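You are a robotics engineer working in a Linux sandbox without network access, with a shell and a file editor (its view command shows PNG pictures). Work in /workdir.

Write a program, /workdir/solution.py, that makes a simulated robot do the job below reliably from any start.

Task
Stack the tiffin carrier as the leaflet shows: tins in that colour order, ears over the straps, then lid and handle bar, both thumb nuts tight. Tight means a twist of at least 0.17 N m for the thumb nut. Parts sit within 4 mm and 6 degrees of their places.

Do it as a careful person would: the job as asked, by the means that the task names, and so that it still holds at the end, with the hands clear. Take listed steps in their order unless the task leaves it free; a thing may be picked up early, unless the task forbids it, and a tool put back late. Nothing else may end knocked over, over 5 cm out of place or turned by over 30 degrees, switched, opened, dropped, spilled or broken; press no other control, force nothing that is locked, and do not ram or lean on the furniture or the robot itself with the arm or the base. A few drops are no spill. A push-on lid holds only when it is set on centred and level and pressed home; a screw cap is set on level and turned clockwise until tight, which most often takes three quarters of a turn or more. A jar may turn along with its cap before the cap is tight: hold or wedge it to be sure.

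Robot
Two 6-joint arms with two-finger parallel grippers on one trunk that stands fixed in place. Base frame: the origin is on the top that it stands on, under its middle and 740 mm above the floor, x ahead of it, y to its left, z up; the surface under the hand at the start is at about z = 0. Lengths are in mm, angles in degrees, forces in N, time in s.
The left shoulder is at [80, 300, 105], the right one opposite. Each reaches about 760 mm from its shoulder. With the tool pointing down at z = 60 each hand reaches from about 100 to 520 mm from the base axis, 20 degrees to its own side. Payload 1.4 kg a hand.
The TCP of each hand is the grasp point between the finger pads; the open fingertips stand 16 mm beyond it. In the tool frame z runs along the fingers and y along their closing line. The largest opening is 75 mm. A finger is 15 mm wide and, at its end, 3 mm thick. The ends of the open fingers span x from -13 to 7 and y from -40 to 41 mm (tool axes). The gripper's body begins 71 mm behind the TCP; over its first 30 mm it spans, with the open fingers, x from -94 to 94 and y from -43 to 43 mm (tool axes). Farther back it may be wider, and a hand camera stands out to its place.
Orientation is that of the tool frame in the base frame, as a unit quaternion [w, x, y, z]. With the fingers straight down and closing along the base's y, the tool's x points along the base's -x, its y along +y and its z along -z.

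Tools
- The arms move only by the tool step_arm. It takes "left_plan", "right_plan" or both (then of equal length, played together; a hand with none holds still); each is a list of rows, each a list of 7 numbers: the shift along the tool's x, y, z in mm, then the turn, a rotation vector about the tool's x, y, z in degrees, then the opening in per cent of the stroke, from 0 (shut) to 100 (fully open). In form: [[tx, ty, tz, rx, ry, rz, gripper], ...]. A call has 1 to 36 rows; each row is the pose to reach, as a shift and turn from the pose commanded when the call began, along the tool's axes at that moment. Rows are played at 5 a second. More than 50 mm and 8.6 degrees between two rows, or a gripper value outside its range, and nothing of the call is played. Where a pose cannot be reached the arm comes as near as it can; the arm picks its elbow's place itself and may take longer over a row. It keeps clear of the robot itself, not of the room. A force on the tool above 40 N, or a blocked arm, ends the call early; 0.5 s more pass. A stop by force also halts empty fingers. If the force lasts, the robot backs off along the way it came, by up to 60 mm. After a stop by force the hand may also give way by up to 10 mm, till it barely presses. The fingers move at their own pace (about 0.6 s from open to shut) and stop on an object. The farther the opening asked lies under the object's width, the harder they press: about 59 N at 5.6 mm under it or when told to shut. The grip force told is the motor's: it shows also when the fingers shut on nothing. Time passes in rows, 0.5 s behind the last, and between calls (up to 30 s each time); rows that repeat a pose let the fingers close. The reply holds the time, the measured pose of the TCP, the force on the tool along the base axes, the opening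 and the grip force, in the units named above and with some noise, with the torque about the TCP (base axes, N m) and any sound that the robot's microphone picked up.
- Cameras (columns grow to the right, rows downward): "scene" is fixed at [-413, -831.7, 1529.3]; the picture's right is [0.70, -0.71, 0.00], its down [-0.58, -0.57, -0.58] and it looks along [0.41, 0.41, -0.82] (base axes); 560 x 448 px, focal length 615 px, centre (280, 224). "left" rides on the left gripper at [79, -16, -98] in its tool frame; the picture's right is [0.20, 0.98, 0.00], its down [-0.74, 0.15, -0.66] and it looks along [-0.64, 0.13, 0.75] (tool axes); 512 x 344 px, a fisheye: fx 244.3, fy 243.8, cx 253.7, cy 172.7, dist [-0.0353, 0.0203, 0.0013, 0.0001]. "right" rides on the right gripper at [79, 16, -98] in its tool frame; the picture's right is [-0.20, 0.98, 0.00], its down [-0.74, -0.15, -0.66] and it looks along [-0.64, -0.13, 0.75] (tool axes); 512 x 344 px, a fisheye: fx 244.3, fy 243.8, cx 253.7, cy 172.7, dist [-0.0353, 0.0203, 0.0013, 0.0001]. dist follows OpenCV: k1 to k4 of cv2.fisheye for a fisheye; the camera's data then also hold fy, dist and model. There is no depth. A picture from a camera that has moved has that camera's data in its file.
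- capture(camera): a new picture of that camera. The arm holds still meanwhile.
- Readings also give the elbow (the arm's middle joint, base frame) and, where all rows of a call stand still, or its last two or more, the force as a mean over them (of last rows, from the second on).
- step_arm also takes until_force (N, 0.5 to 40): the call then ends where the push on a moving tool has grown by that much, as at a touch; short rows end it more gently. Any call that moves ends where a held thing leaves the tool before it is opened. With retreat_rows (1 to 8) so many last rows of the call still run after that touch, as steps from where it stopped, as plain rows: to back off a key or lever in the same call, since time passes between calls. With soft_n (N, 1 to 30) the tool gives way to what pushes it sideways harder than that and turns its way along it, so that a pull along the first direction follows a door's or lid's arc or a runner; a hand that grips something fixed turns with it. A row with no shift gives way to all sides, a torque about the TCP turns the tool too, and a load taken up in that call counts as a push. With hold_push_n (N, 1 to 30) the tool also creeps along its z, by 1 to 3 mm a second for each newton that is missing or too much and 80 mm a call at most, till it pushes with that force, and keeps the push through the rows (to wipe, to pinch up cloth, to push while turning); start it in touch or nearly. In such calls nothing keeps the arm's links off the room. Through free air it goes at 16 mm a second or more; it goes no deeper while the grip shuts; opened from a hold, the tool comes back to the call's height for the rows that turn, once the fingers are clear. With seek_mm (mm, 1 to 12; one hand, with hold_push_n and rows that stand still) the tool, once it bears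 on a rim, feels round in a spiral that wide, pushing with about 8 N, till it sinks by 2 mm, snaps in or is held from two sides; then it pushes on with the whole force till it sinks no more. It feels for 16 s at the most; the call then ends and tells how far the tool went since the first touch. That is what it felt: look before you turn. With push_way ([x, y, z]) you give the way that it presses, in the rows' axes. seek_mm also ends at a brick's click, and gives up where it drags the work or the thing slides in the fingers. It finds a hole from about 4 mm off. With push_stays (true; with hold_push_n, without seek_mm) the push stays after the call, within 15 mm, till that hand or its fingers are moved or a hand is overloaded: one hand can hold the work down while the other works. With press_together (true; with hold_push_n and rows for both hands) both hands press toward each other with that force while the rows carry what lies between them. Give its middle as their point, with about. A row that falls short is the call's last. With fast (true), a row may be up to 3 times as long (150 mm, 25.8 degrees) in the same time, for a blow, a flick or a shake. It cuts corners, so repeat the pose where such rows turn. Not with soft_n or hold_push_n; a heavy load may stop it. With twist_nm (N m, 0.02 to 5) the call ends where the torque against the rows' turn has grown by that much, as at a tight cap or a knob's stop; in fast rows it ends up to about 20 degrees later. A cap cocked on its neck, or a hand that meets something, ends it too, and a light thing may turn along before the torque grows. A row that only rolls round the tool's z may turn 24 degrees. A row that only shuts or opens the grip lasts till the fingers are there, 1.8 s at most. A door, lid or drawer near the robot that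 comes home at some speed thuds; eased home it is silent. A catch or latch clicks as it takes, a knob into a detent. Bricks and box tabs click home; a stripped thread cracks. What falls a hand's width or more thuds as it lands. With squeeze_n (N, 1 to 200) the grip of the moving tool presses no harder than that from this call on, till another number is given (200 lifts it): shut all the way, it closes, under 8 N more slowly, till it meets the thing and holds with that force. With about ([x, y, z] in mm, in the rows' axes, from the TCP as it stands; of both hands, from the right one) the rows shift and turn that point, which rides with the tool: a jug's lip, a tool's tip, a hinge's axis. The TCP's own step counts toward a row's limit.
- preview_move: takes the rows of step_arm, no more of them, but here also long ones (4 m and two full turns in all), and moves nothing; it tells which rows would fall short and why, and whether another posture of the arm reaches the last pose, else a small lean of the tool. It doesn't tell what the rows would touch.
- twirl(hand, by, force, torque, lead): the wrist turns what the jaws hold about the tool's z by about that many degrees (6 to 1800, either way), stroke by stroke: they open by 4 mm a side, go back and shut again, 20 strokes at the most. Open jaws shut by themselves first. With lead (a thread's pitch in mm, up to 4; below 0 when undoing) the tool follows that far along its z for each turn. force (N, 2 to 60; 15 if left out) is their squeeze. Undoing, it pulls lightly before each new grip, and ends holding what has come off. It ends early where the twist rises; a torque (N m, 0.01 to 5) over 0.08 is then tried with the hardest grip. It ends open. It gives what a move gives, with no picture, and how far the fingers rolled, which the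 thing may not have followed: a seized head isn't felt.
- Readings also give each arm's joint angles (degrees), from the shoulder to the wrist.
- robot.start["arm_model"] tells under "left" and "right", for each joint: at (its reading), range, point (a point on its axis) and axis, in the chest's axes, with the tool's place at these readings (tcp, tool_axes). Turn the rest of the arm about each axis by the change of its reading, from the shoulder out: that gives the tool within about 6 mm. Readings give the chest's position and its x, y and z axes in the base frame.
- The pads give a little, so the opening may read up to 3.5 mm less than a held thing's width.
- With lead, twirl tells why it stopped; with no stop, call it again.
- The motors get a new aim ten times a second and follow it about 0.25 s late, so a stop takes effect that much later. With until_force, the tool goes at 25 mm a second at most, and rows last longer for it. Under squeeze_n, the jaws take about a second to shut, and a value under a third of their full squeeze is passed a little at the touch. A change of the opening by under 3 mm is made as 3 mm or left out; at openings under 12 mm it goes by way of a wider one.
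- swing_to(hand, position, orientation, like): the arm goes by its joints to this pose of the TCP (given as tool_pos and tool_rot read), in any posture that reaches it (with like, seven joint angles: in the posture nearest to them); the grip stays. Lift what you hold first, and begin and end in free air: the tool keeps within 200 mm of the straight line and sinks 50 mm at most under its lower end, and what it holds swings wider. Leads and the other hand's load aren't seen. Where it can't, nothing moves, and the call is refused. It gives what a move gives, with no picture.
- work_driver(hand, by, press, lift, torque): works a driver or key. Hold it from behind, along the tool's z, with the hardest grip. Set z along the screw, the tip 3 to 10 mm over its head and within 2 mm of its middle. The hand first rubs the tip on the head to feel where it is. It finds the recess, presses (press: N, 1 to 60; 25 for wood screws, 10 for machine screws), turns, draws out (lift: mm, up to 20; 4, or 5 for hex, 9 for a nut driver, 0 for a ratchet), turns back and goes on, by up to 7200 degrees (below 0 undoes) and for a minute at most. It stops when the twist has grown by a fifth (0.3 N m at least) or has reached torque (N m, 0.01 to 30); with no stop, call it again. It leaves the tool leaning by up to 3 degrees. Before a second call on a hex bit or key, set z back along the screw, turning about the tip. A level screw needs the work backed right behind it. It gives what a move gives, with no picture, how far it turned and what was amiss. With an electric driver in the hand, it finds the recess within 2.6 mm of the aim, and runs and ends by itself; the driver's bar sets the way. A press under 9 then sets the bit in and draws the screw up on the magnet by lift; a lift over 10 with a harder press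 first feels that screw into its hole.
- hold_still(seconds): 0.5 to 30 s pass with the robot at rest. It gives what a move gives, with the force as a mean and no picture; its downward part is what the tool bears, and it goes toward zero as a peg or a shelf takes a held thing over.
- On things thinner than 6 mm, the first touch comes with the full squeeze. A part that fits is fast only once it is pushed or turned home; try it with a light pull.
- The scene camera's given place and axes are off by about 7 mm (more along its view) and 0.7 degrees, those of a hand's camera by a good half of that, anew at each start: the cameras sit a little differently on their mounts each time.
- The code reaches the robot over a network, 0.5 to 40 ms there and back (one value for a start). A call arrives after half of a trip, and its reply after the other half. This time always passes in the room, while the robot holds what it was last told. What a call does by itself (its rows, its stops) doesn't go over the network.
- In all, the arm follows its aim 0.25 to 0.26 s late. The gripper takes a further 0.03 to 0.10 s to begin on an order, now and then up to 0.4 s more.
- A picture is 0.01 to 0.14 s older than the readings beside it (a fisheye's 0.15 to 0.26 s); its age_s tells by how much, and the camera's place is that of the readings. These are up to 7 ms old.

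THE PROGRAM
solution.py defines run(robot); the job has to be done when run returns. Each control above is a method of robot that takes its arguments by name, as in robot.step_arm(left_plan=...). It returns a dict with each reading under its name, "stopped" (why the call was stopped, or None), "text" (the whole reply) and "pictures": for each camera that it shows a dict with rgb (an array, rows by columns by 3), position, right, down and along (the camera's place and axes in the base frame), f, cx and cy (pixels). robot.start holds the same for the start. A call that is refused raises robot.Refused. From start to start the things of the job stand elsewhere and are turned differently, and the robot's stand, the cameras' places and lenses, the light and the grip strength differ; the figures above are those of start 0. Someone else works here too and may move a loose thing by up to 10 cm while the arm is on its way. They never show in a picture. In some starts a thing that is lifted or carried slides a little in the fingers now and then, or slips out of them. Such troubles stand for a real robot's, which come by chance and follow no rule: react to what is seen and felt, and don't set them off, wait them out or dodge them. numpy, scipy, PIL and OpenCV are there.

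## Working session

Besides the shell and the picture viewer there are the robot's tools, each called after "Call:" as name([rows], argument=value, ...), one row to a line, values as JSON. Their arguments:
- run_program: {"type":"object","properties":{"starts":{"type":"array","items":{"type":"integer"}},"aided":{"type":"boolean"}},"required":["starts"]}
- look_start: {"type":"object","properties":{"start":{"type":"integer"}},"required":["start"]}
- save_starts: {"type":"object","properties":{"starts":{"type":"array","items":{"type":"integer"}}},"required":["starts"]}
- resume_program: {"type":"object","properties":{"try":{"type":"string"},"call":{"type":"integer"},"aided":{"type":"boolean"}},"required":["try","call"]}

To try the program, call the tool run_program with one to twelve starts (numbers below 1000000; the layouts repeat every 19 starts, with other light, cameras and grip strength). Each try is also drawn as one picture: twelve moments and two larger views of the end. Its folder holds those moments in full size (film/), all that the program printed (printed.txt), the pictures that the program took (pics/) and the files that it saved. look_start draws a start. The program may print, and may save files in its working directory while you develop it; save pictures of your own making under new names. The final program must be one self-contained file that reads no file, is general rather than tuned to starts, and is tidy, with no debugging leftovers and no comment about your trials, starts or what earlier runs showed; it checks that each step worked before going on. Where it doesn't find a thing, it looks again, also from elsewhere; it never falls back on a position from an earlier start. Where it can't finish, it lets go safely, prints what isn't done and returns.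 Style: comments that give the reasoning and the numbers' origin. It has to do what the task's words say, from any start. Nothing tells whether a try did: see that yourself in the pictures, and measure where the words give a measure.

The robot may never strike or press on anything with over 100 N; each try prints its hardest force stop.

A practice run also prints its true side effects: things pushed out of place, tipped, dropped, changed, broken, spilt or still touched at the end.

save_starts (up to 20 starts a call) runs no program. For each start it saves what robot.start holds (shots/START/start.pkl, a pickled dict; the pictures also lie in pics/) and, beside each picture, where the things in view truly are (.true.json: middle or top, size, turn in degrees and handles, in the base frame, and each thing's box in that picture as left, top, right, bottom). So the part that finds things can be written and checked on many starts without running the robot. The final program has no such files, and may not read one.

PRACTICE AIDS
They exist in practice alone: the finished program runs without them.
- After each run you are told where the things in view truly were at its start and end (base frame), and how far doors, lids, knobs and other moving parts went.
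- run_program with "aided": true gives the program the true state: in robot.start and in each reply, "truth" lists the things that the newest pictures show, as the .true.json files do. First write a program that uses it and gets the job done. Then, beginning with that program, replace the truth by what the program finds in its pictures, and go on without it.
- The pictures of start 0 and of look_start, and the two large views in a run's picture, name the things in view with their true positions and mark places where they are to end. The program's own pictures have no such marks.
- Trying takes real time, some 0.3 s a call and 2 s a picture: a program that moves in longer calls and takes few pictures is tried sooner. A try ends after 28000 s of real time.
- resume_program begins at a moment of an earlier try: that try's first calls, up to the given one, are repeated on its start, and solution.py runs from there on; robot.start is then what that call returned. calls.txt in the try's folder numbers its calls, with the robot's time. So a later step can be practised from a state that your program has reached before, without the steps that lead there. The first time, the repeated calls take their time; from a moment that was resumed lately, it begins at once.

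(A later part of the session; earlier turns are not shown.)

Call:
run_program(starts=[1,3,4,7], aided=true)

```text
start 1: the program ran to its end; ended at 120 s after 73 calls; force stops 0; side effects: none; picture: runs/012_start1/film.png
truly, at the start (base frame, mm): tiffin carrier frame middle [339.0, -197.0, 86.0], turned 156.0 degrees; tiffin tin middle [369.0, -407.0, 31.0], turned -88.0 degrees; tiffin tin middle [192.0, 18.0, 31.0], turned 97.0 degrees; tiffin tin middle [379.0, 7.0, 31.0], turned -90.0 degrees; tiffin lid middle [176.0, -427.0, 22.0], turned -167.0 degrees; handle bar middle [441.0, 192.0, 30.0], turned -85.0 degrees; thumb nut middle [276.0, 214.0, 11.0], turned 4.0 degrees; thumb nut middle [341.0, 221.0, 12.0], turned -6.0 degrees; tiffin carrier leaflet middle [575.0, -213.0, 133.0], turned -89.0 degrees; parts board middle [294.0, -409.0, 4.0], turned -88.0 degrees; parts board middle [304.0, 67.0, 4.0], turned -90.0 degrees; ribbon spool middle [617.0, 435.0, 15.0], turned 90.0 degrees; face towel middle [401.0, -608.0, 24.0], its own corners [[390.0, -542.0, 18.0], [431.0, -619.0, 3.0], [431.0, -547.0, 22.0], [301.0, -703.0, 4.0]], 24% lying open
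truly, at the end (base frame, mm): tiffin carrier frame middle [339.0, -197.0, 86.0], turned 156.0 degrees; tiffin tin middle [369.0, -407.0, 31.0], turned -88.0 degrees; tiffin tin middle [192.0, 18.0, 31.0], turned 97.0 degrees; tiffin tin middle [379.0, 7.0, 31.0], turned -90.0 degrees; tiffin lid middle [176.0, -427.0, 22.0], turned -167.0 degrees; handle bar middle [441.0, 192.0, 30.0], turned -85.0 degrees; thumb nut middle [276.0, 214.0, 11.0], turned 4.0 degrees; thumb nut middle [341.0, 221.0, 12.0], turned -6.0 degrees; parts board middle [294.0, -409.0, 4.0], turned -88.0 degrees; face towel middle [401.0, -608.0, 24.0], its own corners [[390.0, -542.0, 18.0], [431.0, -619.0, 3.0], [431.0, -547.0, 22.0], [301.0, -703.0, 4.0]], 24% lying open; tiffin carrier leaflet middle [575.0, -213.0, 133.0], turned -89.0 degrees; gift napkin middle [411.0, -778.0, 18.0], its own corners [[356.0, -854.0, 25.0], [456.0, -819.0, 2.0], [456.0, -820.0, 20.0], [312.0, -774.0, 5.0]], 22% lying open

start 3: the program ran to its end; ended at 129 s after 61 calls; force stops 0; side effects: none; picture: runs/012_start3/film.png
truly, at the start (base frame, mm): tiffin carrier frame middle [404.0, -134.0, 86.0], turned -159.0 degrees; tiffin tin middle [410.0, -384.0, 31.0], turned 92.0 degrees; tiffin tin middle [251.0, 63.0, 31.0], turned -180.0 degrees; tiffin tin middle [411.0, 49.0, 31.0], turned -91.0 degrees; tiffin lid middle [232.0, -312.0, 22.0], turned 95.0 degrees; handle bar middle [339.0, 166.0, 30.0], turned -1.0 degrees; thumb nut middle [364.0, 258.0, 11.0], turned -27.0 degrees; thumb nut middle [430.0, 207.0, 15.0], turned -3.0 degrees; parts board middle [346.0, -338.0, 4.0], turned -90.0 degrees; parts board middle [338.0, 111.0, 4.0], turned -91.0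 degrees; face towel middle [451.0, -558.0, 24.0], its own corners [[440.0, -492.0, 18.0], [481.0, -569.0, 3.0], [481.0, -497.0, 22.0], [351.0, -653.0, 4.0]], 24% lying open; tiffin carrier leaflet middle [626.0, -95.0, 133.0], turned -90.0 degrees
truly, at the end (base frame, mm): tiffin carrier frame middle [404.0, -134.0, 86.0], turned -159.0 degrees; tiffin tin middle [410.0, -384.0, 31.0], turned 92.0 degrees; tiffin tin middle [251.0, 63.0, 31.0], turned -180.0 degrees; tiffin tin middle [411.0, 49.0, 31.0], turned -91.0 degrees; tiffin lid middle [232.0, -312.0, 22.0], turned 95.0 degrees; handle bar middle [339.0, 166.0, 30.0], turned -1.0 degrees; thumb nut middle [364.0, 258.0, 11.0], turned -27.0 degrees; thumb nut middle [430.0, 207.0, 15.0], turned -3.0 degrees; parts board middle [346.0, -338.0, 4.0], turned -90.0 degrees; face towel middle [451.0, -558.0, 24.0], its own corners [[440.0, -492.0, 18.0], [481.0, -569.0, 3.0], [481.0, -497.0, 22.0], [351.0, -653.0, 4.0]], 24% lying open; gift napkin middle [461.0, -728.0, 18.0], its own corners [[406.0, -804.0, 25.0], [506.0, -769.0, 2.0], [506.0, -770.0, 20.0], [362.0, -724.0, 5.0]], 22% lying open

start 4: the program ran to its end; ended at 138 s after 58 calls; force stops 0; side effects: none; picture: runs/012_start4/film.png
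truly, at the start (base frame, mm): tiffin carrier frame middle [308.0, -139.0, 86.0], turned -14.0 degrees; tiffin tin middle [431.0, -347.0, 31.0], turned -96.0 degrees; tiffin tin middle [242.0, 62.0, 31.0], turned -91.0 degrees; tiffin tin middle [392.0, 60.0, 31.0], turned -91.0 degrees; tiffin lid middle [251.0, -359.0, 22.0], turned -41.0 degrees; handle bar middle [405.0, 250.0, 30.0], turned 84.0 degrees; thumb nut middle [317.0, 275.0, 12.0], turned -174.0 degrees; thumb nut middle [327.0, 199.0, 15.0], turned 72.0 degrees; parts board middle [357.0, -340.0, 4.0], turned -96.0 degrees; parts board middle [317.0, 121.0, 4.0], turned -91.0 degrees; tiffin carrier leaflet middle [634.0, -167.0, 133.0], turned -91.0 degrees; face towel middle [451.0, -558.0, 24.0], its own corners [[440.0, -492.0, 18.0], [481.0, -569.0, 3.0], [481.0, -497.0, 22.0], [351.0, -653.0, 4.0]], 24% lying open; ribbon spool middle [667.0, 485.0, 15.0], turned 90.0 degrees
truly, at the end (base frame, mm): tiffin carrier frame middle [308.0, -139.0, 86.0], turned -14.0 degrees; tiffin tin middle [431.0, -347.0, 31.0], turned -96.0 degrees; tiffin tin middle [242.0, 62.0, 31.0], turned -91.0 degrees; tiffin tin middle [392.0, 60.0, 31.0], turned -91.0 degrees; tiffin lid middle [251.0, -359.0, 22.0], turned -41.0 degrees; handle bar middle [405.0, 250.0, 30.0], turned 84.0 degrees; thumb nut middle [317.0, 275.0, 12.0], turned -174.0 degrees; thumb nut middle [327.0, 199.0, 15.0], turned 72.0 degrees; parts board middle [357.0, -340.0, 4.0], turned -96.0 degrees; face towel middle [451.0, -558.0, 24.0], its own corners [[440.0, -492.0, 18.0], [481.0, -569.0, 3.0], [481.0, -497.0, 22.0], [351.0, -653.0, 4.0]], 24% lying open; gift napkin middle [461.0, -728.0, 18.0], its own corners [[406.0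, -804.0, 25.0], [506.0, -769.0, 2.0], [506.0, -770.0, 20.0], [362.0, -724.0, 5.0]], 22% lying open

start 7: the program ran to its end; ended at 115 s after 73 calls; force stops 0; side effects: none; picture: runs/012_start7/film.png
truly, at the start (base frame, mm): tiffin carrier frame middle [413.0, -200.0, 86.0], turned 6.0 degrees; tiffin tin middle [400.0, -440.0, 31.0], turned 14.0 degrees; tiffin tin middle [253.0, 5.0, 31.0], turned -93.0 degrees; tiffin tin middle [403.0, -3.0, 31.0], turned -93.0 degrees; tiffin lid middle [223.0, -422.0, 22.0], turned 21.0 degrees; handle bar middle [335.0, 116.0, 30.0], turned -3.0 degrees; thumb nut middle [468.0, 201.0, 11.0], turned -140.0 degrees; thumb nut middle [489.0, 115.0, 10.0], turned -88.0 degrees; parts board middle [336.0, -385.0, 4.0], turned -85.0 degrees; tiffin carrier leaflet middle [619.0, -196.0, 133.0], turned -88.0 degrees; parts board middle [331.0, 61.0, 4.0], turned -93.0 degrees; ribbon spool middle [667.0, 435.0, 15.0], turned 90.0 degrees; face towel middle [451.0, -608.0, 24.0], its own corners [[440.0, -542.0, 18.0], [481.0, -619.0, 3.0], [481.0, -547.0, 22.0], [351.0, -703.0, 4.0]], 24% lying open
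truly, at the end (base frame, mm): tiffin carrier frame middle [413.0, -200.0, 86.0], turned 6.0 degrees; tiffin tin middle [400.0, -440.0, 31.0], turned 14.0 degrees; tiffin tin middle [253.0, 5.0, 31.0], turned -93.0 degrees; tiffin tin middle [403.0, -3.0, 31.0], turned -93.0 degrees; tiffin lid middle [223.0, -422.0, 22.0], turned 21.0 degrees; handle bar middle [335.0, 116.0, 30.0], turned -3.0 degrees; thumb nut middle [468.0, 201.0, 11.0], turned -140.0 degrees; thumb nut middle [489.0, 115.0, 10.0], turned -88.0 degrees; parts board middle [336.0, -385.0, 4.0], turned -85.0 degrees; face towel middle [451.0, -608.0, 24.0], its own corners [[440.0, -542.0, 18.0], [481.0, -619.0, 3.0], [481.0, -547.0, 22.0], [351.0, -703.0, 4.0]], 24% lying open
```

```bash
cd /workdir; for s in 1 3 4 7; do echo == $s; cut -c1-220 runs/012_start$s/dev.txt; done
```

```text
== 1
7 12s NOTE hold_still {'left_mean force': [0.67, -0.17, -1.06], 'right_mean force': [1.05, -0.46, 1.2]}
8 12s look r 2.9 tin0:0.95/154/1 fra4:0.86/63/2
10 22s NOTE hold_still {'left_mean force': [0.55, 0.08, -0.88], 'right_mean force': [-1.46, 0.46, -1.91]}
11 22s look r 1.9 fra4:0.87/68/22 tin1:0.82/120/5
13 27s NOTE hold_still {'left_mean force': [0.7, 0.0, -0.67], 'right_mean force': [1.22, 0.33, 0.84]}
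14 27s look r 1.6 fra4:0.91/44/2M tin1:0.90/158/25
16 32s NOTE hold_still {'left_mean force': [0.48, 0.04, -0.96], 'right_mean force': [-1.74, -1.33, -1.79]}
17 32s look r 1.2 tin0:1.00/33/1 fra4:0.92/64/4 tin1:0.71/45/7 lid3:0.80/66/17 lea5:1.00/58/4M
19 37s NOTE hold_still {'left_mean force': [0.24, 0.08, -1.04], 'right_mean force': [-0.92, -1.64, -0.78]}
20 37s look r 0.7 tin0:0.96/142/12 tin2:0.93/138/9 bar6:0.96/49/10
22 43s NOTE hold_still {'left_mean force': [0.07, 0.17, -0.79], 'right_mean force': [-0.62, 0.57, 1.45]}
23 43s look r 0.3 fra4:0.90/63/14 tin2:0.88/152/8 tin1:0.88/149/24 lea5:1.00/40/7 bar6:0.81/53/3
25 49s NOTE hold_still {'left_mean force': [0.23, 0.06, -0.65], 'right_mean force': [-0.04, 0.89, 0.85]}
26 49s look r 0.3 tin1:0.97/158/11 fra4:0.88/26/9 lea5:1.00/32/6
28 55s NOTE hold_still {'left_mean force': [0.18, 0.08, -0.57], 'right_mean force': [0.46, 0.28, 1.12]}
29 55s look r 0.3 fra4:0.94/63/16 lea5:1.00/18/17 tin2:0.99/72/9 tin0:0.92/105/6
31 59s NOTE hold_still {'left_mean force': [0.26, 0.14, -0.31], 'right_mean force': [0.67, 0.91, 1.23]}
32 59s look r 0.3 tin1:0.95/128/0 lid3:0.91/76/4 lea5:1.00/19/4
35 69s NOTE hold_still {'left_mean force': [-0.01, 0.36, 0.7], 'right_mean force': [0.53, 0.46, -0.34]}
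36 69s look l 0.1 bar6:1.00/46/5 tin2:0.90/158/5 fra4:0.93/27/19 lea5:0.96/27/10
37 72s NOTE step_arm {'the left forearm leant on something, up to 14 N': ''}
38 73s NOTE hold_still {'left_mean force': [-3.45, -6.13, -1.71], 'right_mean force': [0.54, 0.47, -0.3], 'the left forearm leant on something, up to 13 N': ''}
39 73s look l 0.4 bar6:1.00/70/12 tin0:0.76/62/6 nut7:0.80/40/0
40 76s NOTE step_arm {'the left forearm leant on something, up to 12 N': ''}
41 77s NOTE hold_still {'left_mean force': [1.29, 0.28, 0.51], 'right_mean force': [0.65, 0.46, -0.54]}
42 77s look l 0.4 tin0:0.92/87/2 tin2:0.88/154/6 bar6:0.97/36/1 fra4:0.89/35/31 lea5:1.00/45/5 nut7:0.92/38/8M
44 81s NOTE hold_still {'left_mean force': [-2.44, 1.61, -0.93], 'right_mean force': [0.68, 0.6, -0.44]}
45 81s look l 0.3 tin0:0.98/158/8 tin2:0.98/131/7 fra4:0.83/47/24 bar6:1.00/19/2 lea5:1.00/31/2
47 84s NOTE hold_still {'left_mean force': [-3.36, 0.91, -0.27], 'right_mean force': [0.57, 0.02, -0.35]}
48 84s look l 0.4 tin2:0.91/117/3 fra4:1.00/25/25 tin0:0.96/158/11 nut7:0.76/41/1
50 88s NOTE hold_still {'left_mean force': [1.66, -2.31, 0.06], 'right_mean force': [0.53, 0.25, -0.5]}
51 88s look l 0.2 tin0:0.91/123/15 fra4:0.90/63/24 tin2:1.00/37/1
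53 92s NOTE hold_still {'left_mean force': [-3.51, 0.35, -0.4], 'right_mean force': [0.44, 0.08, -0.46]}
54 92s look l 0.3 bar6:1.00/37/1 tin2:0.90/154/4 fra4:0.83/30/23 lea5:1.00/31/2 nut7:0.87/38/4
56 95s NOTE hold_still {'left_mean force': [3.05, -0.68, 0.38], 'right_mean force': [0.87, 0.16, -0.07]}
57 95s look l 0.2 tin2:0.95/112/8 nut7:0.92/37/1
59 100s NOTE hold_still {'left_mean force': [0.06, 0.54, 1.34], 'right_mean force': [0.38, -0.3, -0.24]}
60 100s look l 0.2 tin2:0.99/98/7 bar6:1.00/63/4 nut7:0.61/38/3
62 104s NOTE hold_still {'left_mean force': [1.52, -0.81, 0.34], 'right_mean force': [0.58, 0.29, -0.27]}
63 104s look l 0.3 bar6:0.98/48/10 tin2:0.86/79/1 nut7:0.95/38/3
65 107s NOTE hold_still {'left_mean force': [-1.55, 1.14, -1.12], 'right_mean force': [0.68, 0.07, -0.26]}
66 107s look l 0.2 bar6:0.98/64/4 tin2:0.92/119/0 nut7:0.95/22/2
68 112s NOTE hold_still {'left_mean force': [-2.36, 1.99, -0.52], 'right_mean force': [0.13, 0.27, -0.24]}
69 112s look l 0.2 bar6:0.97/32/7 tin0:0.95/157/4 nut7:0.95/38/2
71 115s NOTE hold_still {'left_mean force': [-0.41, -0.44, 1.49], 'right_mean force': [0.31, 0.1, -0.08]}
72 115s look l 0.3 bar6:0.97/72/5 tin2:0.89/94/2 tin0:0.81/140/4 nut7:0.87/38/3 nut8:0.84/38/0
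73 120s right stand [-9.04 -2.06 -1.49  0.41 -1.39  0.13] off [ 0.15  0.64  0.10 -1.25 -0.65  3.04] bend [0.00 0.03 0.07 0.31 0.42 0.45] cam [ 83.38  16.69 -99.97] +- [0.71 0.54 0.64] fr [0.94 0.97 0.77 1.00 0.99 0.81]
73 120s left stand [ 8.60 -1.88 -0.52  0.36 -1.51  0.09] off [ 0.13  0.11  0.46  3.21 -1.03 -1.03] bend [0.00 0.08 0.07 0.59 0.80 0.50] cam [  84.88  -16.28 -104.63] +- [0.68 0.34 0.49] fr [1.24 1.23 0.95 1.24 1.10 0.88]
73 120s tin ([181.6, 14.5, 8.6], 97.3, 0.1)
73 120s tin ([360.3, -410.6, 7.6], 91.7, 0.0)
73 120s tin ([369.3, 3.7, 9.1], 90.0, 0.2)
73 120s lid ([165.7, -431.8, 6.4], -0.0, 0.1)
73 120s frame ([329.6, -200.8, 0.4], 155.8, 0.2)
73 120s leaflet ([470.5, -218.7, 0.6], 1.4, 0.7)
73 120s handle bar ([431.0, 188.8, 10.0], 95.5, 0.1)
73 120s thumb nut ([265.5, 206.7, 7.2], 4.2, 42.5)
73 120s thumb nut ([330.5, 218.6, 3.9], -0.0, 1.1)
== 3
7 12s NOTE hold_still {'left_mean force': [1.27, -0.2, -0.31], 'right_mean force': [1.52, -0.51, 1.6]}
8 12s look r 2.7 tin0:0.84/158/5 fra4:0.92/65/3
10 19s NOTE hold_still {'left_mean force': [1.13, -0.19, -0.31], 'right_mean force': [-2.32, 0.76, -2.75]}
11 19s look r 1.9 tin0:0.84/158/3 fra4:0.86/56/6 lid3:0.96/76/1
13 28s NOTE hold_still {'left_mean force': [0.68, -0.12, 0.17], 'right_mean force': [0.96, 1.04, 1.39]}
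14 28s look r 0.9 lid3:0.99/76/0 tin0:0.77/158/0
16 32s NOTE hold_still {'left_mean force': [1.05, -0.04, -0.12], 'right_mean force': [-1.29, 1.33, -1.64]}
17 32s look r 0.7 lid3:1.00/50/1 tin0:0.80/123/2 fra4:0.94/32/9
19 38s NOTE hold_still {'left_mean force': [0.88, -0.13, -0.09], 'right_mean force': [-1.49, -2.04, -1.74]}
20 38s look r 1.4 fra4:0.74/19/4 lid3:0.95/62/7 tin0:0.71/156/16 tin1:0.97/158/2 tin2:0.80/158/1 bar6:1.00/76/0
23 75s NOTE hold_still {'left_mean force': [1.11, 0.61, 1.23], 'right_mean force': [0.49, 0.55, -1.16]}
24 75s look l 0.4 tin1:0.89/97/2 bar6:0.97/73/0 tin2:0.92/158/1 fra4:0.91/54/16
26 82s NOTE hold_still {'left_mean force': [0.36, -0.02, 0.35], 'right_mean force': [0.31, 0.62, -1.11]}
27 82s look l 0.5 bar6:0.98/66/4 tin2:0.77/131/4 lea5:1.00/56/1 nut7:0.82/40/0
29 86s NOTE hold_still {'left_mean force': [-1.38, 2.87, -1.38], 'right_mean force': [0.33, 0.39, -0.76]}
30 86s look l 0.3 tin2:0.95/148/4 bar6:1.00/71/3 tin1:0.97/69/1 fra4:0.87/53/10 lea5:1.00/45/5 tin0:0.60/88/15 nut8:0.97/38/0
32 90s NOTE hold_still {'left_mean force': [0.44, -1.6, 0.32], 'right_mean force': [0.33, 0.49, -0.9]}
33 90s look l 0.2 tin1:0.95/154/2 tin2:0.97/80/2 fra4:0.87/71/5 lid3:0.87/69/10
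35 94s NOTE hold_still {'left_mean force': [-4.32, 2.05, -1.32], 'right_mean force': [0.18, 0.5, -0.69]}
36 94s look l 0.2 tin2:0.92/146/7 bar6:1.00/31/2 lea5:1.00/45/1 tin1:0.89/127/2 fra4:0.87/55/14 lid3:0.74/61/4
38 97s NOTE hold_still {'left_mean force': [3.04, -1.84, 1.25], 'right_mean force': [0.57, 0.47, -0.59]}
39 97s look l 0.2 bar6:1.00/26/0 tin1:0.94/154/5 tin2:0.93/136/4 fra4:0.83/41/12 lea5:1.00/26/5
41 102s NOTE hold_still {'left_mean force': [-1.25, 1.96, -0.29], 'right_mean force': [0.12, 0.55, -0.82]}
42 102s look l 0.1 tin2:1.00/148/3 bar6:0.99/70/2 tin1:0.97/118/4 lea5:1.00/42/0 fra4:0.83/46/4
44 105s NOTE hold_still {'left_mean force': [1.76, -1.11, 0.48], 'right_mean force': [0.68, 0.4, -0.52]}
45 105s look l 0.3 bar6:0.98/55/5 tin2:0.97/29/1 tin1:0.92/59/3 nut7:0.97/38/15M nut8:0.95/38/1
47 109s NOTE hold_still {'left_mean force': [-0.6, -0.46, 0.82], 'right_mean force': [0.13, 0.33, -0.57]}
48 109s look l 0.2 bar6:0.95/66/2 tin1:0.88/57/3 tin2:0.93/144/2 fra4:0.72/36/14 nut7:0.95/37/1 nut8:1.00/27/1
50 113s NOTE hold_still {'left_mean force': [0.09, 0.39, 1.5], 'right_mean force': [0.41, 0.33, -0.43]}
51 113s look l 0.2 bar6:1.00/62/2 tin1:1.00/89/2 tin2:0.96/103/2 nut7:0.97/37/1 nut8:1.00/37/1
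53 116s NOTE hold_still {'left_mean force': [-0.93, -0.32, 0.35], 'right_mean force': [0.54, 0.16, -0.68]}
54 116s look l 0.2 bar6:1.00/58/5 tin1:1.00/79/1 tin2:0.90/31/0 fra4:0.78/23/12 nut7:0.97/38/2 nut8:0.97/37/0
56 120s NOTE hold_still {'left_mean force': [-2.39, 2.02, -0.34], 'right_mean force': [0.21, 0.24, -0.19]}
57 120s look l 0.2 bar6:1.00/67/2 tin2:0.94/47/1 tin1:0.93/86/1 nut8:1.00/39/3 nut7:1.00/38/1
59 126s NOTE hold_still {'left_mean force': [-0.1, -0.56, 1.11], 'right_mean force': [0.53, 0.35, -0.45]}
60 126s look l 0.2 bar6:1.00/31/4 tin2:0.90/157/2 fra4:0.75/20/6 lea5:1.00/33/2 nut7:0.71/38/2 nut8:0.97/38/1
61 129s right stand [-4.54 -2.61  4.65  0.13 -0.14 -0.05] off [-0.07 -0.03 -0.44 -4.00  0.83 -4.80] bend [0.00 0.06 0.06 0.30 0.57 0.50] cam [  83.35   17.39 -102.35] +- [0.87 1.29 1.92] fr [1.02 0.95 0.87 0.75 0.90 1.09
61 129s left stand [ 4.65  4.19 -1.36  0.13 -1.49  0.30] off [ 0.43  0.88 -0.59 -1.12 -0.97 -0.63] bend [0.00 0.05 0.04 0.44 0.87 0.52] cam [  78.45  -12.77 -101.72] +- [0.64 0.46 0.50] fr [1.03 0.74 0.85 0.99 0.95 0.73]
61 129s tin ([423.6, -380.5, 6.8], 92.1, 0.1)
61 129s tin ([260.5, 68.0, 8.2], 0.4, 0.1)
61 129s tin ([421.6, 54.9, 7.8], 89.0, 0.1)
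61 129s lid ([244.4, -309.1, 8.0], -0.0, 0.0)
61 129s frame ([415.7, -129.7, -0.6], 21.7, 0.3)
61 129s leaflet ([542.0, -89.0, 0.5], 0.4, 0.1)
61 129s handle bar ([348.5, 171.4, 7.9], -1.0, 0.0)
61 129s thumb nut ([371.9, 258.9, 6.2], -7.6, 48.6)
61 129s thumb nut ([439.2, 213.0, 8.0], 0.0, 0.7)
== 4
7 12s NOTE hold_still {'left_mean force': [0.41, -0.16, -0.52], 'right_mean force': [1.27, -0.23, 1.43]}
8 12s look r 2.5 tin0:0.86/158/0 tin1:0.95/153/1 fra4:0.84/69/3
10 21s NOTE hold_still {'left_mean force': [0.48, -0.36, -0.09], 'right_mean force': [-0.77, 0.44, -0.79]}
11 21s look r 1.8 fra4:0.91/67/28M tin0:0.82/158/22 lid3:0.90/49/21
13 27s NOTE hold_still {'left_mean force': [0.37, -0.11, -0.49], 'right_mean force': [1.15, -0.01, 1.57]}
14 27s look r 1.3 tin1:0.90/72/2 fra4:0.95/59/23 lid3:0.86/76/17 tin2:0.82/158/6
16 36s NOTE hold_still {'left_mean force': [0.35, -0.11, -0.15], 'right_mean force': [-0.78, -1.56, -1.79]}
17 36s look r 0.8 fra4:0.84/68/6M tin2:0.89/158/9 bar6:0.93/72/4
20 76s NOTE hold_still {'left_mean force': [0.48, 0.27, 0.55], 'right_mean force': [0.85, -0.09, 0.36]}
21 76s look l 0.3 tin1:0.84/134/7 bar6:0.93/76/4 tin2:0.95/150/6 fra4:0.71/31/17
23 82s NOTE hold_still {'left_mean force': [-1.69, -0.66, -2.14], 'right_mean force': [0.8, -0.2, 0.71]}
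24 82s look l 0.5 bar6:0.99/70/5 tin1:0.82/158/4 tin2:0.71/42/1
26 90s NOTE hold_still {'left_mean force': [0.01, 0.34, 0.68], 'right_mean force': [0.72, -0.04, 0.26]}
27 90s look l 0.4 tin1:0.93/158/1 fra4:0.94/35/5 tin2:0.93/132/1 lea5:0.98/59/4
29 94s NOTE hold_still {'left_mean force': [-0.47, -0.11, 0.58], 'right_mean force': [0.67, -0.15, 0.18]}
30 94s look l 0.2 tin2:0.89/133/7 tin1:0.99/136/7 bar6:1.00/24/3 nut7:0.97/38/0
32 97s NOTE hold_still {'left_mean force': [-2.93, 0.21, -0.72], 'right_mean force': [0.73, 0.18, 0.02]}
33 97s look l 0.3 tin2:0.93/138/4 bar6:0.97/35/1 tin1:0.94/158/3 fra4:0.86/28/1M
35 102s NOTE hold_still {'left_mean force': [1.0, -1.32, 0.87], 'right_mean force': [0.66, 0.11, 0.37]}
36 102s look l 0.3 tin1:0.96/138/5 tin2:0.91/79/4 fra4:0.89/55/6M bar6:0.93/57/2 lea5:1.00/28/3 nut7:0.97/38/5
38 106s NOTE hold_still {'left_mean force': [-1.24, 1.41, 0.08], 'right_mean force': [0.48, -0.24, 0.17]}
39 106s look l 0.3 tin1:0.92/155/2 tin2:0.95/118/4 lea5:0.91/23/4 nut7:0.96/24/1
41 110s NOTE hold_still {'left_mean force': [0.34, -0.68, 1.52], 'right_mean force': [0.55, -0.19, 0.09]}
42 110s look l 0.2 bar6:0.98/44/4 nut7:0.95/37/3
44 114s NOTE hold_still {'left_mean force': [-0.52, -0.63, 0.64], 'right_mean force': [0.6, 0.08, -0.01]}
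45 114s look l 0.3 bar6:1.00/26/2 tin1:0.98/47/4 nut7:0.97/37/4
47 118s NOTE hold_still {'left_mean force': [-0.1, -0.19, 1.21], 'right_mean force': [0.5, 0.02, 0.29]}
48 118s look l 0.2 bar6:1.00/63/4
50 121s NOTE hold_still {'left_mean force': [-2.51, -0.09, -0.68], 'right_mean force': [0.64, -0.52, 0.16]}
51 121s look l 0.2 bar6:0.92/49/2 tin2:1.00/35/2
53 125s NOTE hold_still {'left_mean force': [-2.61, 1.43, -0.94], 'right_mean force': [0.5, -0.38, 0.39]}
54 125s look l 0.3 tin2:0.90/73/6 bar6:0.98/64/5 nut7:0.97/38/7
56 133s NOTE hold_still {'left_mean force': [2.39, -1.26, 0.92], 'right_mean force': [0.26, 0.0, 0.13]}
57 133s look l 0.5 bar6:1.00/47/5 tin2:0.91/104/4 tin1:0.96/76/2 lea5:1.00/21/3 nut7:0.97/38/2
58 138s right stand [-9.17 -2.15  5.84  0.85 -0.18  0.66] off [ 0.96  1.55  0.24 -0.64 -1.75  0.22] bend [0.00 0.07 0.08 0.27 0.57 0.49] cam [ 79.32  15.19 -94.74] +- [0.88 1.91 2.18] fr [0.77 1.12 0.85 0.66 0.96 1.01]
58 138s left stand [ 4.08  2.18 -3.05  0.17 -0.54 -0.23] off [-0.32  0.05 -0.25  3.56  0.97  3.32] bend [0.00 0.03 0.07 0.51 1.07 0.54] cam [  86.42  -18.32 -102.65] +- [0.68 0.51 0.47] fr [0.92 0.85 0.72 0.99 1.02 1.00]
58 138s tin ([419.4, -347.5, 4.8], 83.9, 0.0)
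58 138s tin ([227.5, 62.8, 8.4], 88.9, 0.1)
58 138s tin ([377.5, 59.9, 7.9], 89.0, 0.0)
58 138s lid ([233.2, -360.2, 12.5], 0.1, 0.1)
58 138s frame ([298.9, -145.0, -5.1], 166.1, 0.5)
58 138s leaflet ([522.6, -167.5, -0.0], -1.2, 0.0)
58 138s handle bar ([392.0, 249.6, 8.3], 83.6, 0.1)
58 138s thumb nut ([314.1, 199.0, 8.3], 0.0, 0.1)
58 138s thumb nut None
== 7
7 12s NOTE hold_still {'left_mean force': [1.4, -1.26, -0.96], 'right_mean force': [1.45, -0.46, 1.7]}
8 12s look r 2.7 tin0:0.94/154/0 tin1:0.86/153/0 tin2:0.89/115/0 fra4:0.92/65/4
10 21s NOTE hold_still {'left_mean force': [1.25, -1.07, -0.82], 'right_mean force': [-1.58, 0.53, -2.29]}
11 21s look r 1.5 fra4:0.89/65/30 tin1:0.80/158/13
13 25s NOTE hold_still {'left_mean force': [1.31, -0.8, -0.56], 'right_mean force': [1.39, -0.14, 1.4]}
14 25s look r 0.7 tin1:0.85/158/32 fra4:0.68/22/17 lid3:0.98/65/7
16 30s NOTE hold_still {'left_mean force': [1.36, -1.09, -0.48], 'right_mean force': [-1.48, -1.21, -1.23]}
17 30s look r 1.1 tin0:0.98/52/2 tin2:0.99/75/18 fra4:0.71/62/25M lid3:0.83/53/20 tin1:0.74/69/4 lea5:1.00/59/22
19 35s NOTE hold_still {'left_mean force': [1.05, -0.82, -0.34], 'right_mean force': [-1.32, -2.34, -1.31]}
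20 35s look r 0.4 tin0:0.98/126/5 tin2:0.96/136/3 bar6:0.89/76/2
22 39s NOTE hold_still {'left_mean force': [0.83, -0.66, -0.43], 'right_mean force': [1.55, 1.32, 0.17]}
23 39s look r 0.2 bar6:0.98/43/3 tin2:0.90/115/24 tin0:0.93/123/11
25 44s NOTE hold_still {'left_mean force': [1.15, -0.71, -0.61], 'right_mean force': [0.8, 0.25, 1.17]}
26 44s look r 0.2 lea5:0.91/32/6 fra4:0.84/55/2M tin1:0.92/52/7
28 48s NOTE hold_still {'left_mean force': [1.07, -0.47, -0.36], 'right_mean force': [-0.19, -0.29, 0.65]}
29 48s look r 0.2 tin0:0.94/156/2 tin2:0.95/94/3 bar6:0.95/76/2 fra4:0.81/26/2 lid3:0.76/33/2
31 53s NOTE hold_still {'left_mean force': [1.05, -0.36, -0.51], 'right_mean force': [-0.32, 0.33, 1.26]}
32 53s look r 0.2 fra4:0.91/68/14 lea5:0.93/41/21 lid3:0.84/74/6
35 60s NOTE hold_still {'left_mean force': [0.25, 0.7, 1.13], 'right_mean force': [0.75, 0.56, -1.2]}
36 60s look l 0.3 bar6:1.00/71/4 tin0:0.87/69/2 tin2:0.91/158/2 lea5:1.00/25/2
38 64s NOTE hold_still {'left_mean force': [-1.62, -1.54, -0.77], 'right_mean force': [0.72, 0.42, -1.03]}
39 64s look l 0.2 bar6:0.91/57/4
41 68s NOTE hold_still {'left_mean force': [2.07, 0.34, 0.62], 'right_mean force': [0.84, 0.03, -1.23]}
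42 68s look l 0.3 tin0:0.87/112/3 bar6:0.94/50/5 lea5:0.74/42/3
44 72s NOTE hold_still {'left_mean force': [-1.98, 2.42, -1.49], 'right_mean force': [0.53, 0.12, -0.96]}
45 72s look l 0.4 tin0:0.87/143/1 bar6:0.96/47/1 tin2:0.92/89/2 fra4:0.67/49/11 lea5:1.00/31/3 lid3:0.92/53/6
47 76s NOTE hold_still {'left_mean force': [-2.75, 0.6, -0.39], 'right_mean force': [0.69, 0.31, -1.32]}
48 76s look l 0.3 tin2:1.00/148/8 bar6:1.00/66/3 tin0:0.97/66/1 lea5:1.00/21/5
50 79s NOTE hold_still {'left_mean force': [2.29, -1.94, 0.29], 'right_mean force': [0.6, 0.49, -0.6]}
51 79s look l 0.3 tin0:0.95/126/10 tin2:0.90/126/2 fra4:0.94/34/7M bar6:0.95/38/2
53 84s NOTE hold_still {'left_mean force': [0.24, -0.53, 1.36], 'right_mean force': [0.67, 0.27, -0.59]}
54 84s look l 0.3 bar6:0.98/44/7 tin0:0.80/40/4 tin2:0.88/146/1 fra4:0.76/63/10M lea5:0.85/40/4
56 88s NOTE hold_still {'left_mean force': [-1.51, -0.01, -0.1], 'right_mean force': [0.3, 0.17, -0.62]}
57 88s look l 0.2 tin2:0.95/39/6 lea5:1.00/52/5
59 92s NOTE hold_still {'left_mean force': [-3.07, 0.53, -0.89], 'right_mean force': [0.37, 0.14, -0.49]}
60 92s look l 0.1 
62 98s NOTE hold_still {'left_mean force': [-3.09, -0.29, -0.85], 'right_mean force': [0.47, -0.03, -0.26]}
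63 98s look l 0.2 bar6:0.93/43/1 tin2:0.88/144/2 lea5:0.83/46/5 fra4:0.77/47/14
65 101s NOTE hold_still {'left_mean force': [0.4, 0.24, 1.18], 'right_mean force': [0.72, 0.08, -0.18]}
66 101s look l 0.2 bar6:0.94/36/3 tin2:0.89/147/7 tin0:0.92/48/3 fra4:0.68/31/8
68 106s NOTE hold_still {'left_mean force': [-1.5, 1.73, 0.27], 'right_mean force': [0.62, 0.0, -0.04]}
69 106s look l 0.3 tin2:1.00/30/1 bar6:1.00/66/2 tin0:0.83/71/4 lea5:1.00/22/6
71 111s NOTE hold_still {'left_mean force': [3.08, -2.54, 0.96], 'right_mean force': [0.74, -0.26, -0.19]}
72 111s look l 0.3 tin2:0.86/115/5 fra4:0.64/28/3 lea5:1.00/43/4
73 115s right stand [ 3.23 -8.36 -4.18  0.20 -1.30 -0.06] off [-0.10 -0.39  0.31  0.59  0.05 -3.41] bend [0.00 0.08 0.05 0.19 0.78 0.49] cam [ 79.54  17.54 -99.72] +- [0.81 0.81 0.77] fr [0.85 1.17 0.68 0.77 0.80 0.92]
73 115s left stand [ 1.55 -8.98  0.12  0.13 -0.70 -0.30] off [-0.41 -0.15 -0.33  0.06  1.38 -1.24] bend [0.00 0.05 0.09 0.34 0.77 0.47] cam [  82.72  -16.26 -103.15] +- [0.67 0.39 0.47] fr [1.30 1.03 0.79 0.73 0.59 1.12]
73 115s tin ([251.2, -2.4, 9.1], 86.4, 0.1)
73 115s tin ([396.2, -447.1, 8.9], 13.7, 0.1)
73 115s tin ([401.1, -11.8, 9.3], 86.4, 0.1)
73 115s lid ([219.0, -430.0, 7.7], 0.0, 0.1)
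73 115s frame ([411.5, -216.5, -1.9], 9.2, 0.2)
73 115s leaflet ([520.5, -208.1, 1.8], 1.9, 0.3)
73 115s handle bar ([333.4, 107.7, 9.3], 176.4, 0.0)
73 115s thumb nut None
73 115s thumb nut None
```

```bash
cd /workdir && cat dev/sheet.py && cat > dev/ovs.py <<'E'
import sys,cv2,numpy as np,glob
# usage: ovs.py out cols run:call run:call ...
out,cols=sys.argv[1],int(sys.argv[2]); ims=[]
for a in sys.argv[3:]:
    r,cs=a.split(':')
    for c in cs.split(','):
        im=cv2.imread(glob.glob(f'/workdir/runs/{r}/ov/{int(c):04d}.jpg')[0]); cv2.putText(im,f'{r}:{c}',(5,20),0,.7,(0,255,255),2); ims.append(im)
while len(ims)%cols: ims.append(np.zeros_like(ims[0]))
cv2.imwrite(out,np.vstack([np.hstack(ims[i:i+cols]) for i in range(0,len(ims),cols)]))
E
python3 dev/ovs.py /tmp/a.jpg 2 012_start7:8,11,17,32
```

```text
import sys,glob,cv2,numpy as np
def sheet(files,out,cols=3,scale=1,flip=True):
    ims=[]
    for f in files:
        im=cv2.imread(f) if isinstance(f,str) else f
        if isinstance(f,str):
            if 'scene' in f: im=cv2.resize(im,(430,344)); im=np.pad(im,((0,0),(41,41),(0,0)))
            elif flip: im=im[::-1,::-1].copy()
            im=cv2.resize(im,None,fx=scale,fy=scale,interpolation=cv2.INTER_CUBIC if scale>1 else cv2.INTER_AREA)
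            cv2.putText(im,f.split('/')[-1][:-4],(3,15),0,0.5,(0,255,255),1)
        ims.append(im)
    while len(ims)%cols: ims.append(np.zeros_like(ims[0]))
    cv2.imwrite(out,np.vstack([np.hstack(ims[i:i+cols]) for i in range(0,len(ims),cols)]))
if __name__=='__main__':
    fs=sorted(glob.glob(sys.argv[1]+'/pics/*.png'))
    a,b=int(sys.argv[2]),int(sys.argv[3])
    print(len(fs))
    sheet(fs[a:b],sys.argv[4],int(sys.argv[5]) if len(sys.argv)>5 else 3,float(sys.argv[6]) if len(sys.argv)>6 else 1)
```

View /tmp/a.jpg

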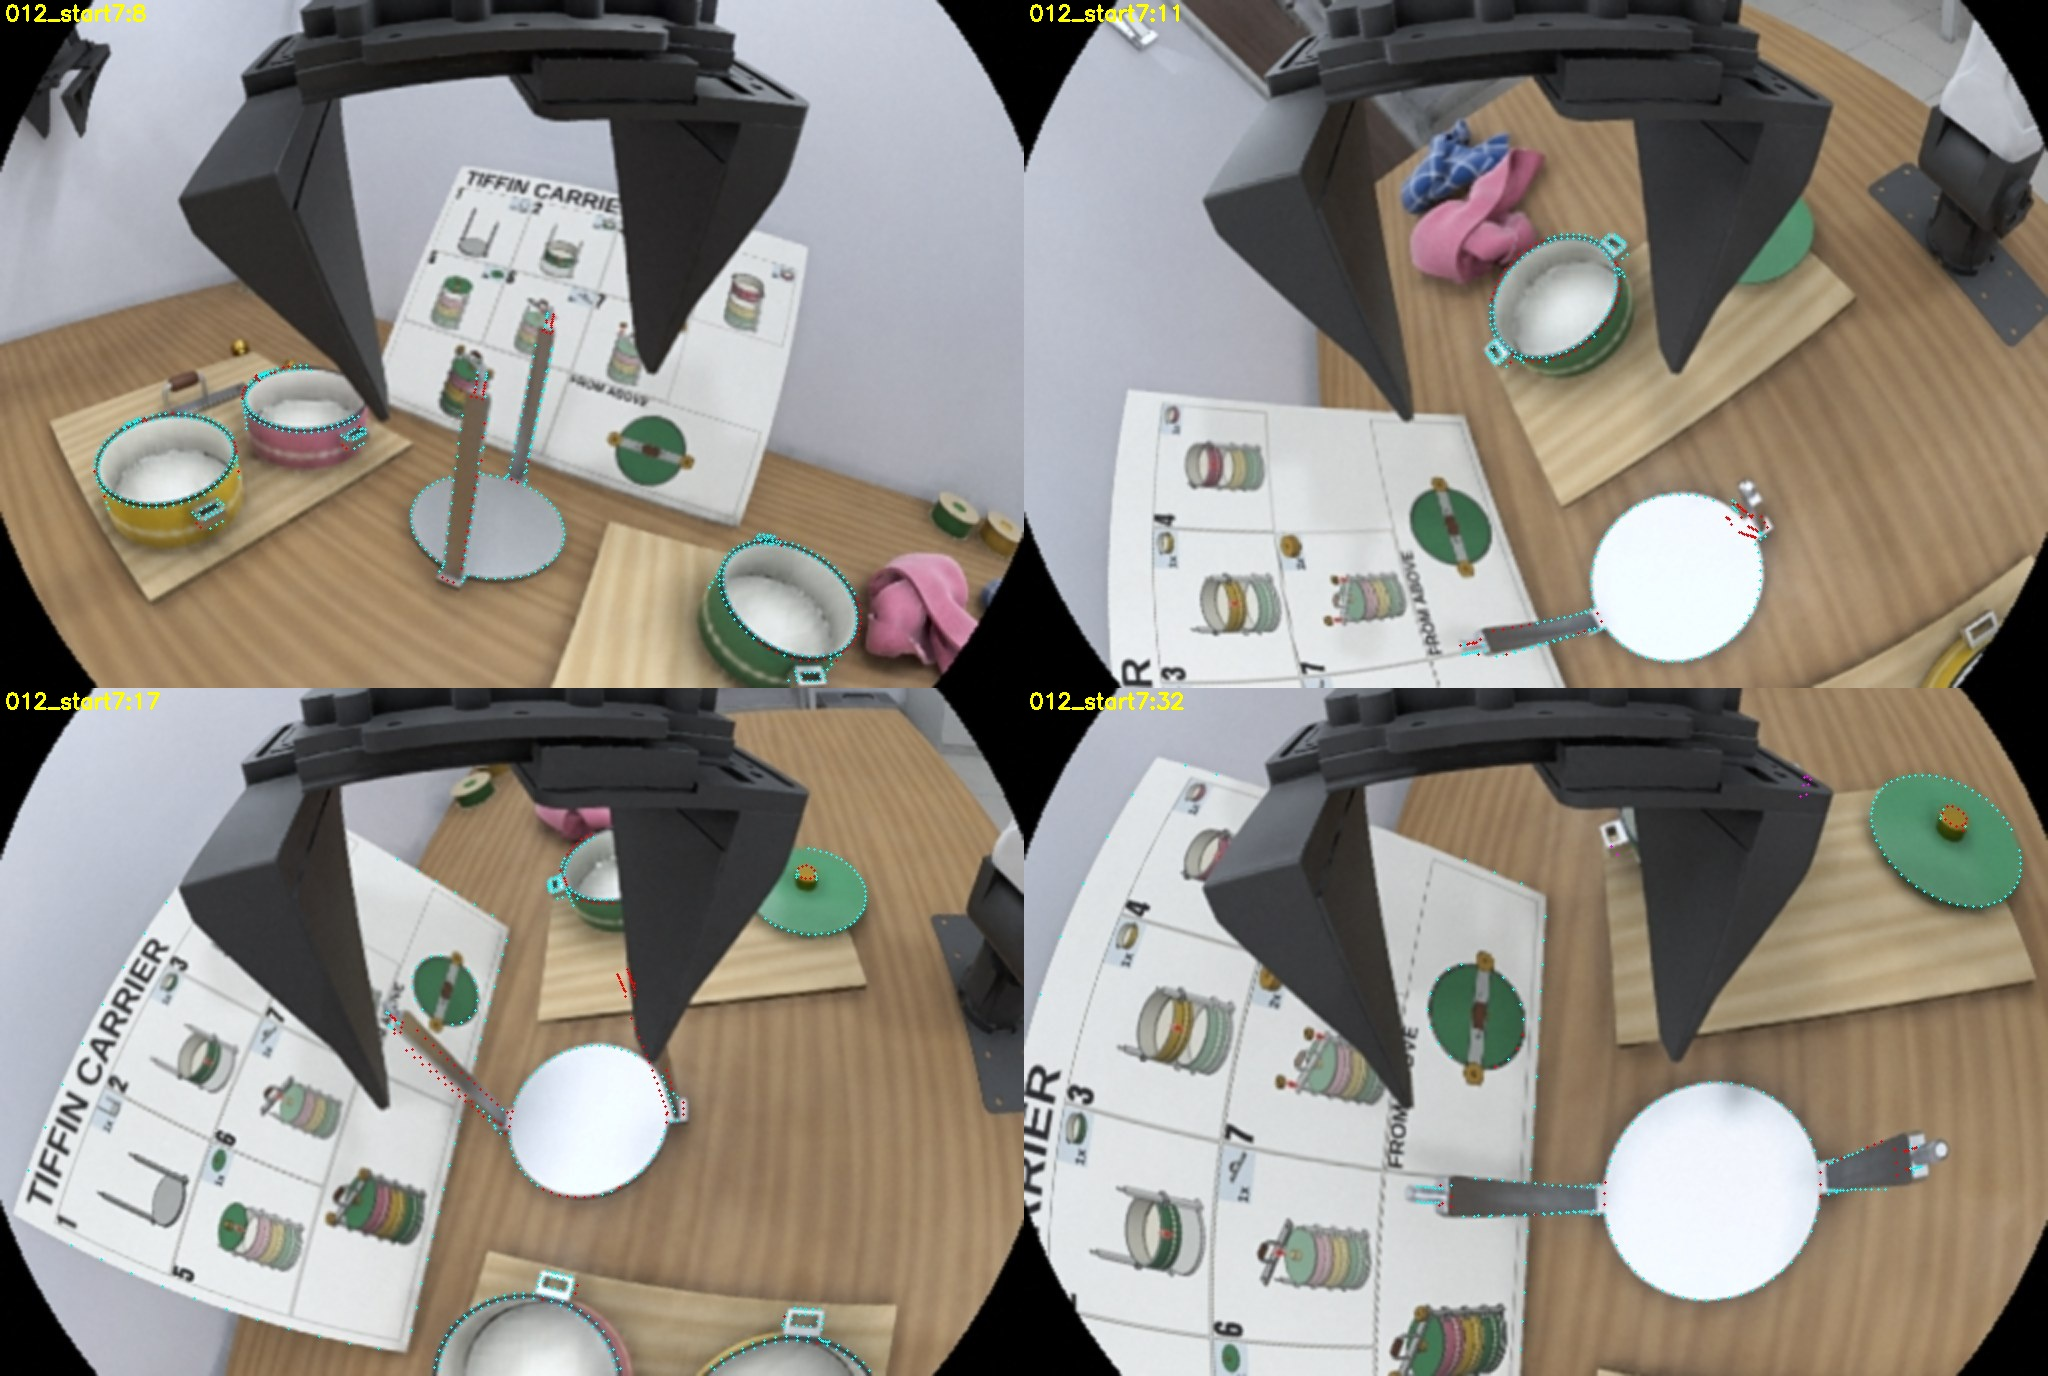

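```bash
cd /workdir && cat > /tmp/s.py <<'E'
import json,glob
for n in range(19):
    T={}
    for f in glob.glob(f'/workdir/shots/{n}/pics/*.true.json'):
        for t in json.load(open(f))['things']: T[(t['name'],*t['centre'])]=t
    print(n,[(t['name'].split()[-1],t.get('size')) for k,t in sorted(T.items()) if t['name'].split()[-1] in('frame','tin','lid','bar','nut')])
print([t for k,t in T.items() if 'frame' in k[0]])
E
python3 /tmp/s.py | cut -c1-330; cat runs/012_start1/calls.txt | sed -n 33,42p | cut -c1-200
```

```text
0 [('bar', [160.0, 18.0, 44.0]), ('nut', [25.0, 25.0, 14.0]), ('nut', [25.0, 25.0, 14.0]), ('frame', [153.0, 126.0, 173.0]), ('lid', [120.0, 120.0, 27.0]), ('tin', [150.0, 120.0, 45.0]), ('tin', [150.0, 120.0, 45.0]), ('tin', [150.0, 120.0, 45.0])]
1 [('bar', [160.0, 18.0, 44.0]), ('nut', [25.0, 25.0, 14.0]), ('nut', [25.0, 25.0, 14.0]), ('frame', [153.0, 126.0, 173.0]), ('lid', [120.0, 120.0, 27.0]), ('tin', [150.0, 120.0, 45.0]), ('tin', [150.0, 120.0, 45.0]), ('tin', [150.0, 120.0, 45.0])]
2 [('bar', [160.0, 18.0, 44.0]), ('nut', [25.0, 25.0, 14.0]), ('nut', [25.0, 25.0, 14.0]), ('frame', [153.0, 126.0, 173.0]), ('lid', [120.0, 120.0, 27.0]), ('tin', [150.0, 120.0, 45.0]), ('tin', [150.0, 120.0, 45.0]), ('tin', [150.0, 120.0, 45.0])]
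3 [('bar', [160.0, 18.0, 44.0]), ('nut', [25.0, 25.0, 14.0]), ('nut', [25.0, 25.0, 14.0]), ('frame', [153.0, 126.0, 173.0]), ('lid', [120.0, 120.0, 27.0]), ('tin', [150.0, 120.0, 45.0]), ('tin', [150.0, 120.0, 45.0]), ('tin', [150.0, 120.0, 45.0])]
4 [('bar', [160.0, 18.0, 44.0]), ('nut', [25.0, 25.0, 14.0]), ('nut', [25.0, 25.0, 14.0]), ('frame', [153.0, 126.0, 173.0]), ('lid', [120.0, 120.0, 27.0]), ('tin', [150.0, 120.0, 45.0]), ('tin', [150.0, 120.0, 45.0]), ('tin', [150.0, 120.0, 45.0])]
5 [('bar', [160.0, 18.0, 44.0]), ('nut', [25.0, 25.0, 14.0]), ('nut', [25.0, 25.0, 14.0]), ('frame', [153.0, 126.0, 173.0]), ('lid', [120.0, 120.0, 27.0]), ('tin', [150.0, 120.0, 45.0]), ('tin', [150.0, 120.0, 45.0]), ('tin', [150.0, 120.0, 45.0])]
6 [('bar', [160.0, 18.0, 44.0]), ('nut', [25.0, 25.0, 14.0]), ('nut', [25.0, 25.0, 14.0]), ('frame', [153.0, 126.0, 173.0]), ('lid', [120.0, 120.0, 27.0]), ('tin', [150.0, 120.0, 45.0]), ('tin', [150.0, 120.0, 45.0]), ('tin', [150.0, 120.0, 45.0])]
7 [('bar', [160.0, 18.0, 44.0]), ('nut', [25.0, 25.0, 14.0]), ('nut', [25.0, 25.0, 14.0]), ('frame', [153.0, 126.0, 173.0]), ('lid', [120.0, 120.0, 27.0]), ('tin', [150.0, 120.0, 45.0]), ('tin', [150.0, 120.0, 45.0]), ('tin', [150.0, 120.0, 45.0])]
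8 [('bar', [160.0, 18.0, 44.0]), ('nut', [25.0, 25.0, 14.0]), ('nut', [25.0, 25.0, 14.0]), ('frame', [153.0, 126.0, 173.0]), ('lid', [120.0, 120.0, 27.0]), ('tin', [150.0, 120.0, 45.0]), ('tin', [150.0, 120.0, 45.0]), ('tin', [150.0, 120.0, 45.0])]
9 [('bar', [160.0, 18.0, 44.0]), ('nut', [25.0, 25.0, 14.0]), ('nut', [25.0, 25.0, 14.0]), ('frame', [153.0, 126.0, 173.0]), ('lid', [120.0, 120.0, 27.0]), ('tin', [150.0, 120.0, 45.0]), ('tin', [150.0, 120.0, 45.0]), ('tin', [150.0, 120.0, 45.0])]
10 [('bar', [160.0, 18.0, 44.0]), ('nut', [25.0, 25.0, 14.0]), ('nut', [25.0, 25.0, 14.0]), ('frame', [153.0, 126.0, 173.0]), ('lid', [120.0, 120.0, 27.0]), ('tin', [150.0, 120.0, 45.0]), ('tin', [150.0, 120.0, 45.0]), ('tin', [150.0, 120.0, 45.0])]
11 [('bar', [160.0, 18.0, 44.0]), ('nut', [25.0, 25.0, 14.0]), ('nut', [25.0, 25.0, 14.0]), ('frame', [153.0, 126.0, 173.0]), ('lid', [120.0, 120.0, 27.0]), ('tin', [150.0, 120.0, 45.0]), ('tin', [150.0, 120.0, 45.0]), ('tin', [150.0, 120.0, 45.0])]
12 [('bar', [160.0, 18.0, 44.0]), ('nut', [25.0, 25.0, 14.0]), ('nut', [25.0, 25.0, 14.0]), ('frame', [153.0, 126.0, 173.0]), ('lid', [120.0, 120.0, 27.0]), ('tin', [150.0, 120.0, 45.0]), ('tin', [150.0, 120.0, 45.0]), ('tin', [150.0, 120.0, 45.0])]
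13 [('bar', [160.0, 18.0, 44.0]), ('nut', [25.0, 25.0, 14.0]), ('nut', [25.0, 25.0, 14.0]), ('frame', [153.0, 126.0, 173.0]), ('lid', [120.0, 120.0, 27.0]), ('tin', [150.0, 120.0, 45.0]), ('tin', [150.0, 120.0, 45.0]), ('tin', [150.0, 120.0, 45.0])]
14 [('bar', [160.0, 18.0, 44.0]), ('nut', [25.0, 25.0, 14.0]), ('nut', [25.0, 25.0, 14.0]), ('frame', [153.0, 126.0, 173.0]), ('lid', [120.0, 120.0, 27.0]), ('tin', [150.0, 120.0, 45.0]), ('tin', [150.0, 120.0, 45.0]), ('tin', [150.0, 120.0, 45.0])]
15 [('bar', [160.0, 18.0, 44.0]), ('nut', [25.0, 25.0, 14.0]), ('nut', [25.0, 25.0, 14.0]), ('frame', [153.0, 126.0, 173.0]), ('lid', [120.0, 120.0, 27.0]), ('tin', [150.0, 120.0, 45.0]), ('tin', [150.0, 120.0, 45.0]), ('tin', [150.0, 120.0, 45.0])]
16 [('bar', [160.0, 18.0, 44.0]), ('nut', [25.0, 25.0, 14.0]), ('nut', [25.0, 25.0, 14.0]), ('frame', [153.0, 126.0, 173.0]), ('lid', [120.0, 120.0, 27.0]), ('tin', [150.0, 120.0, 45.0]), ('tin', [150.0, 120.0, 45.0]), ('tin', [150.0, 120.0, 45.0])]
17 [('bar', [160.0, 18.0, 44.0]), ('nut', [25.0, 25.0, 14.0]), ('nut', [25.0, 25.0, 14.0]), ('frame', [153.0, 126.0, 173.0]), ('lid', [120.0, 120.0, 27.0]), ('tin', [150.0, 120.0, 45.0]), ('tin', [150.0, 120.0, 45.0]), ('tin', [150.0, 120.0, 45.0])]
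18 [('bar', [160.0, 18.0, 44.0]), ('nut', [25.0, 25.0, 14.0]), ('nut', [25.0, 25.0, 14.0]), ('frame', [153.0, 126.0, 173.0]), ('lid', [120.0, 120.0, 27.0]), ('tin', [150.0, 120.0, 45.0]), ('tin', [150.0, 120.0, 45.0]), ('tin', [150.0, 120.0, 45.0])]
[{'name': 'tiffin carrier frame', 'centre': [274.0, -149.0, 86.0], 'size': [153.0, 126.0, 173.0], 'yaw': 103.0, 'tilt': 0, 'foot_top_z': [0.0, 173.0]}]
33 64.8 s step_arm
34 67.6 s step_arm
35 68.7 s hold_still
36 68.7 s capture
37 71.9 s step_arm
38 72.9 s hold_still
39 73.0 s capture
40 75.8 s step_arm
41 76.9 s hold_still
42 76.9 s capture
```

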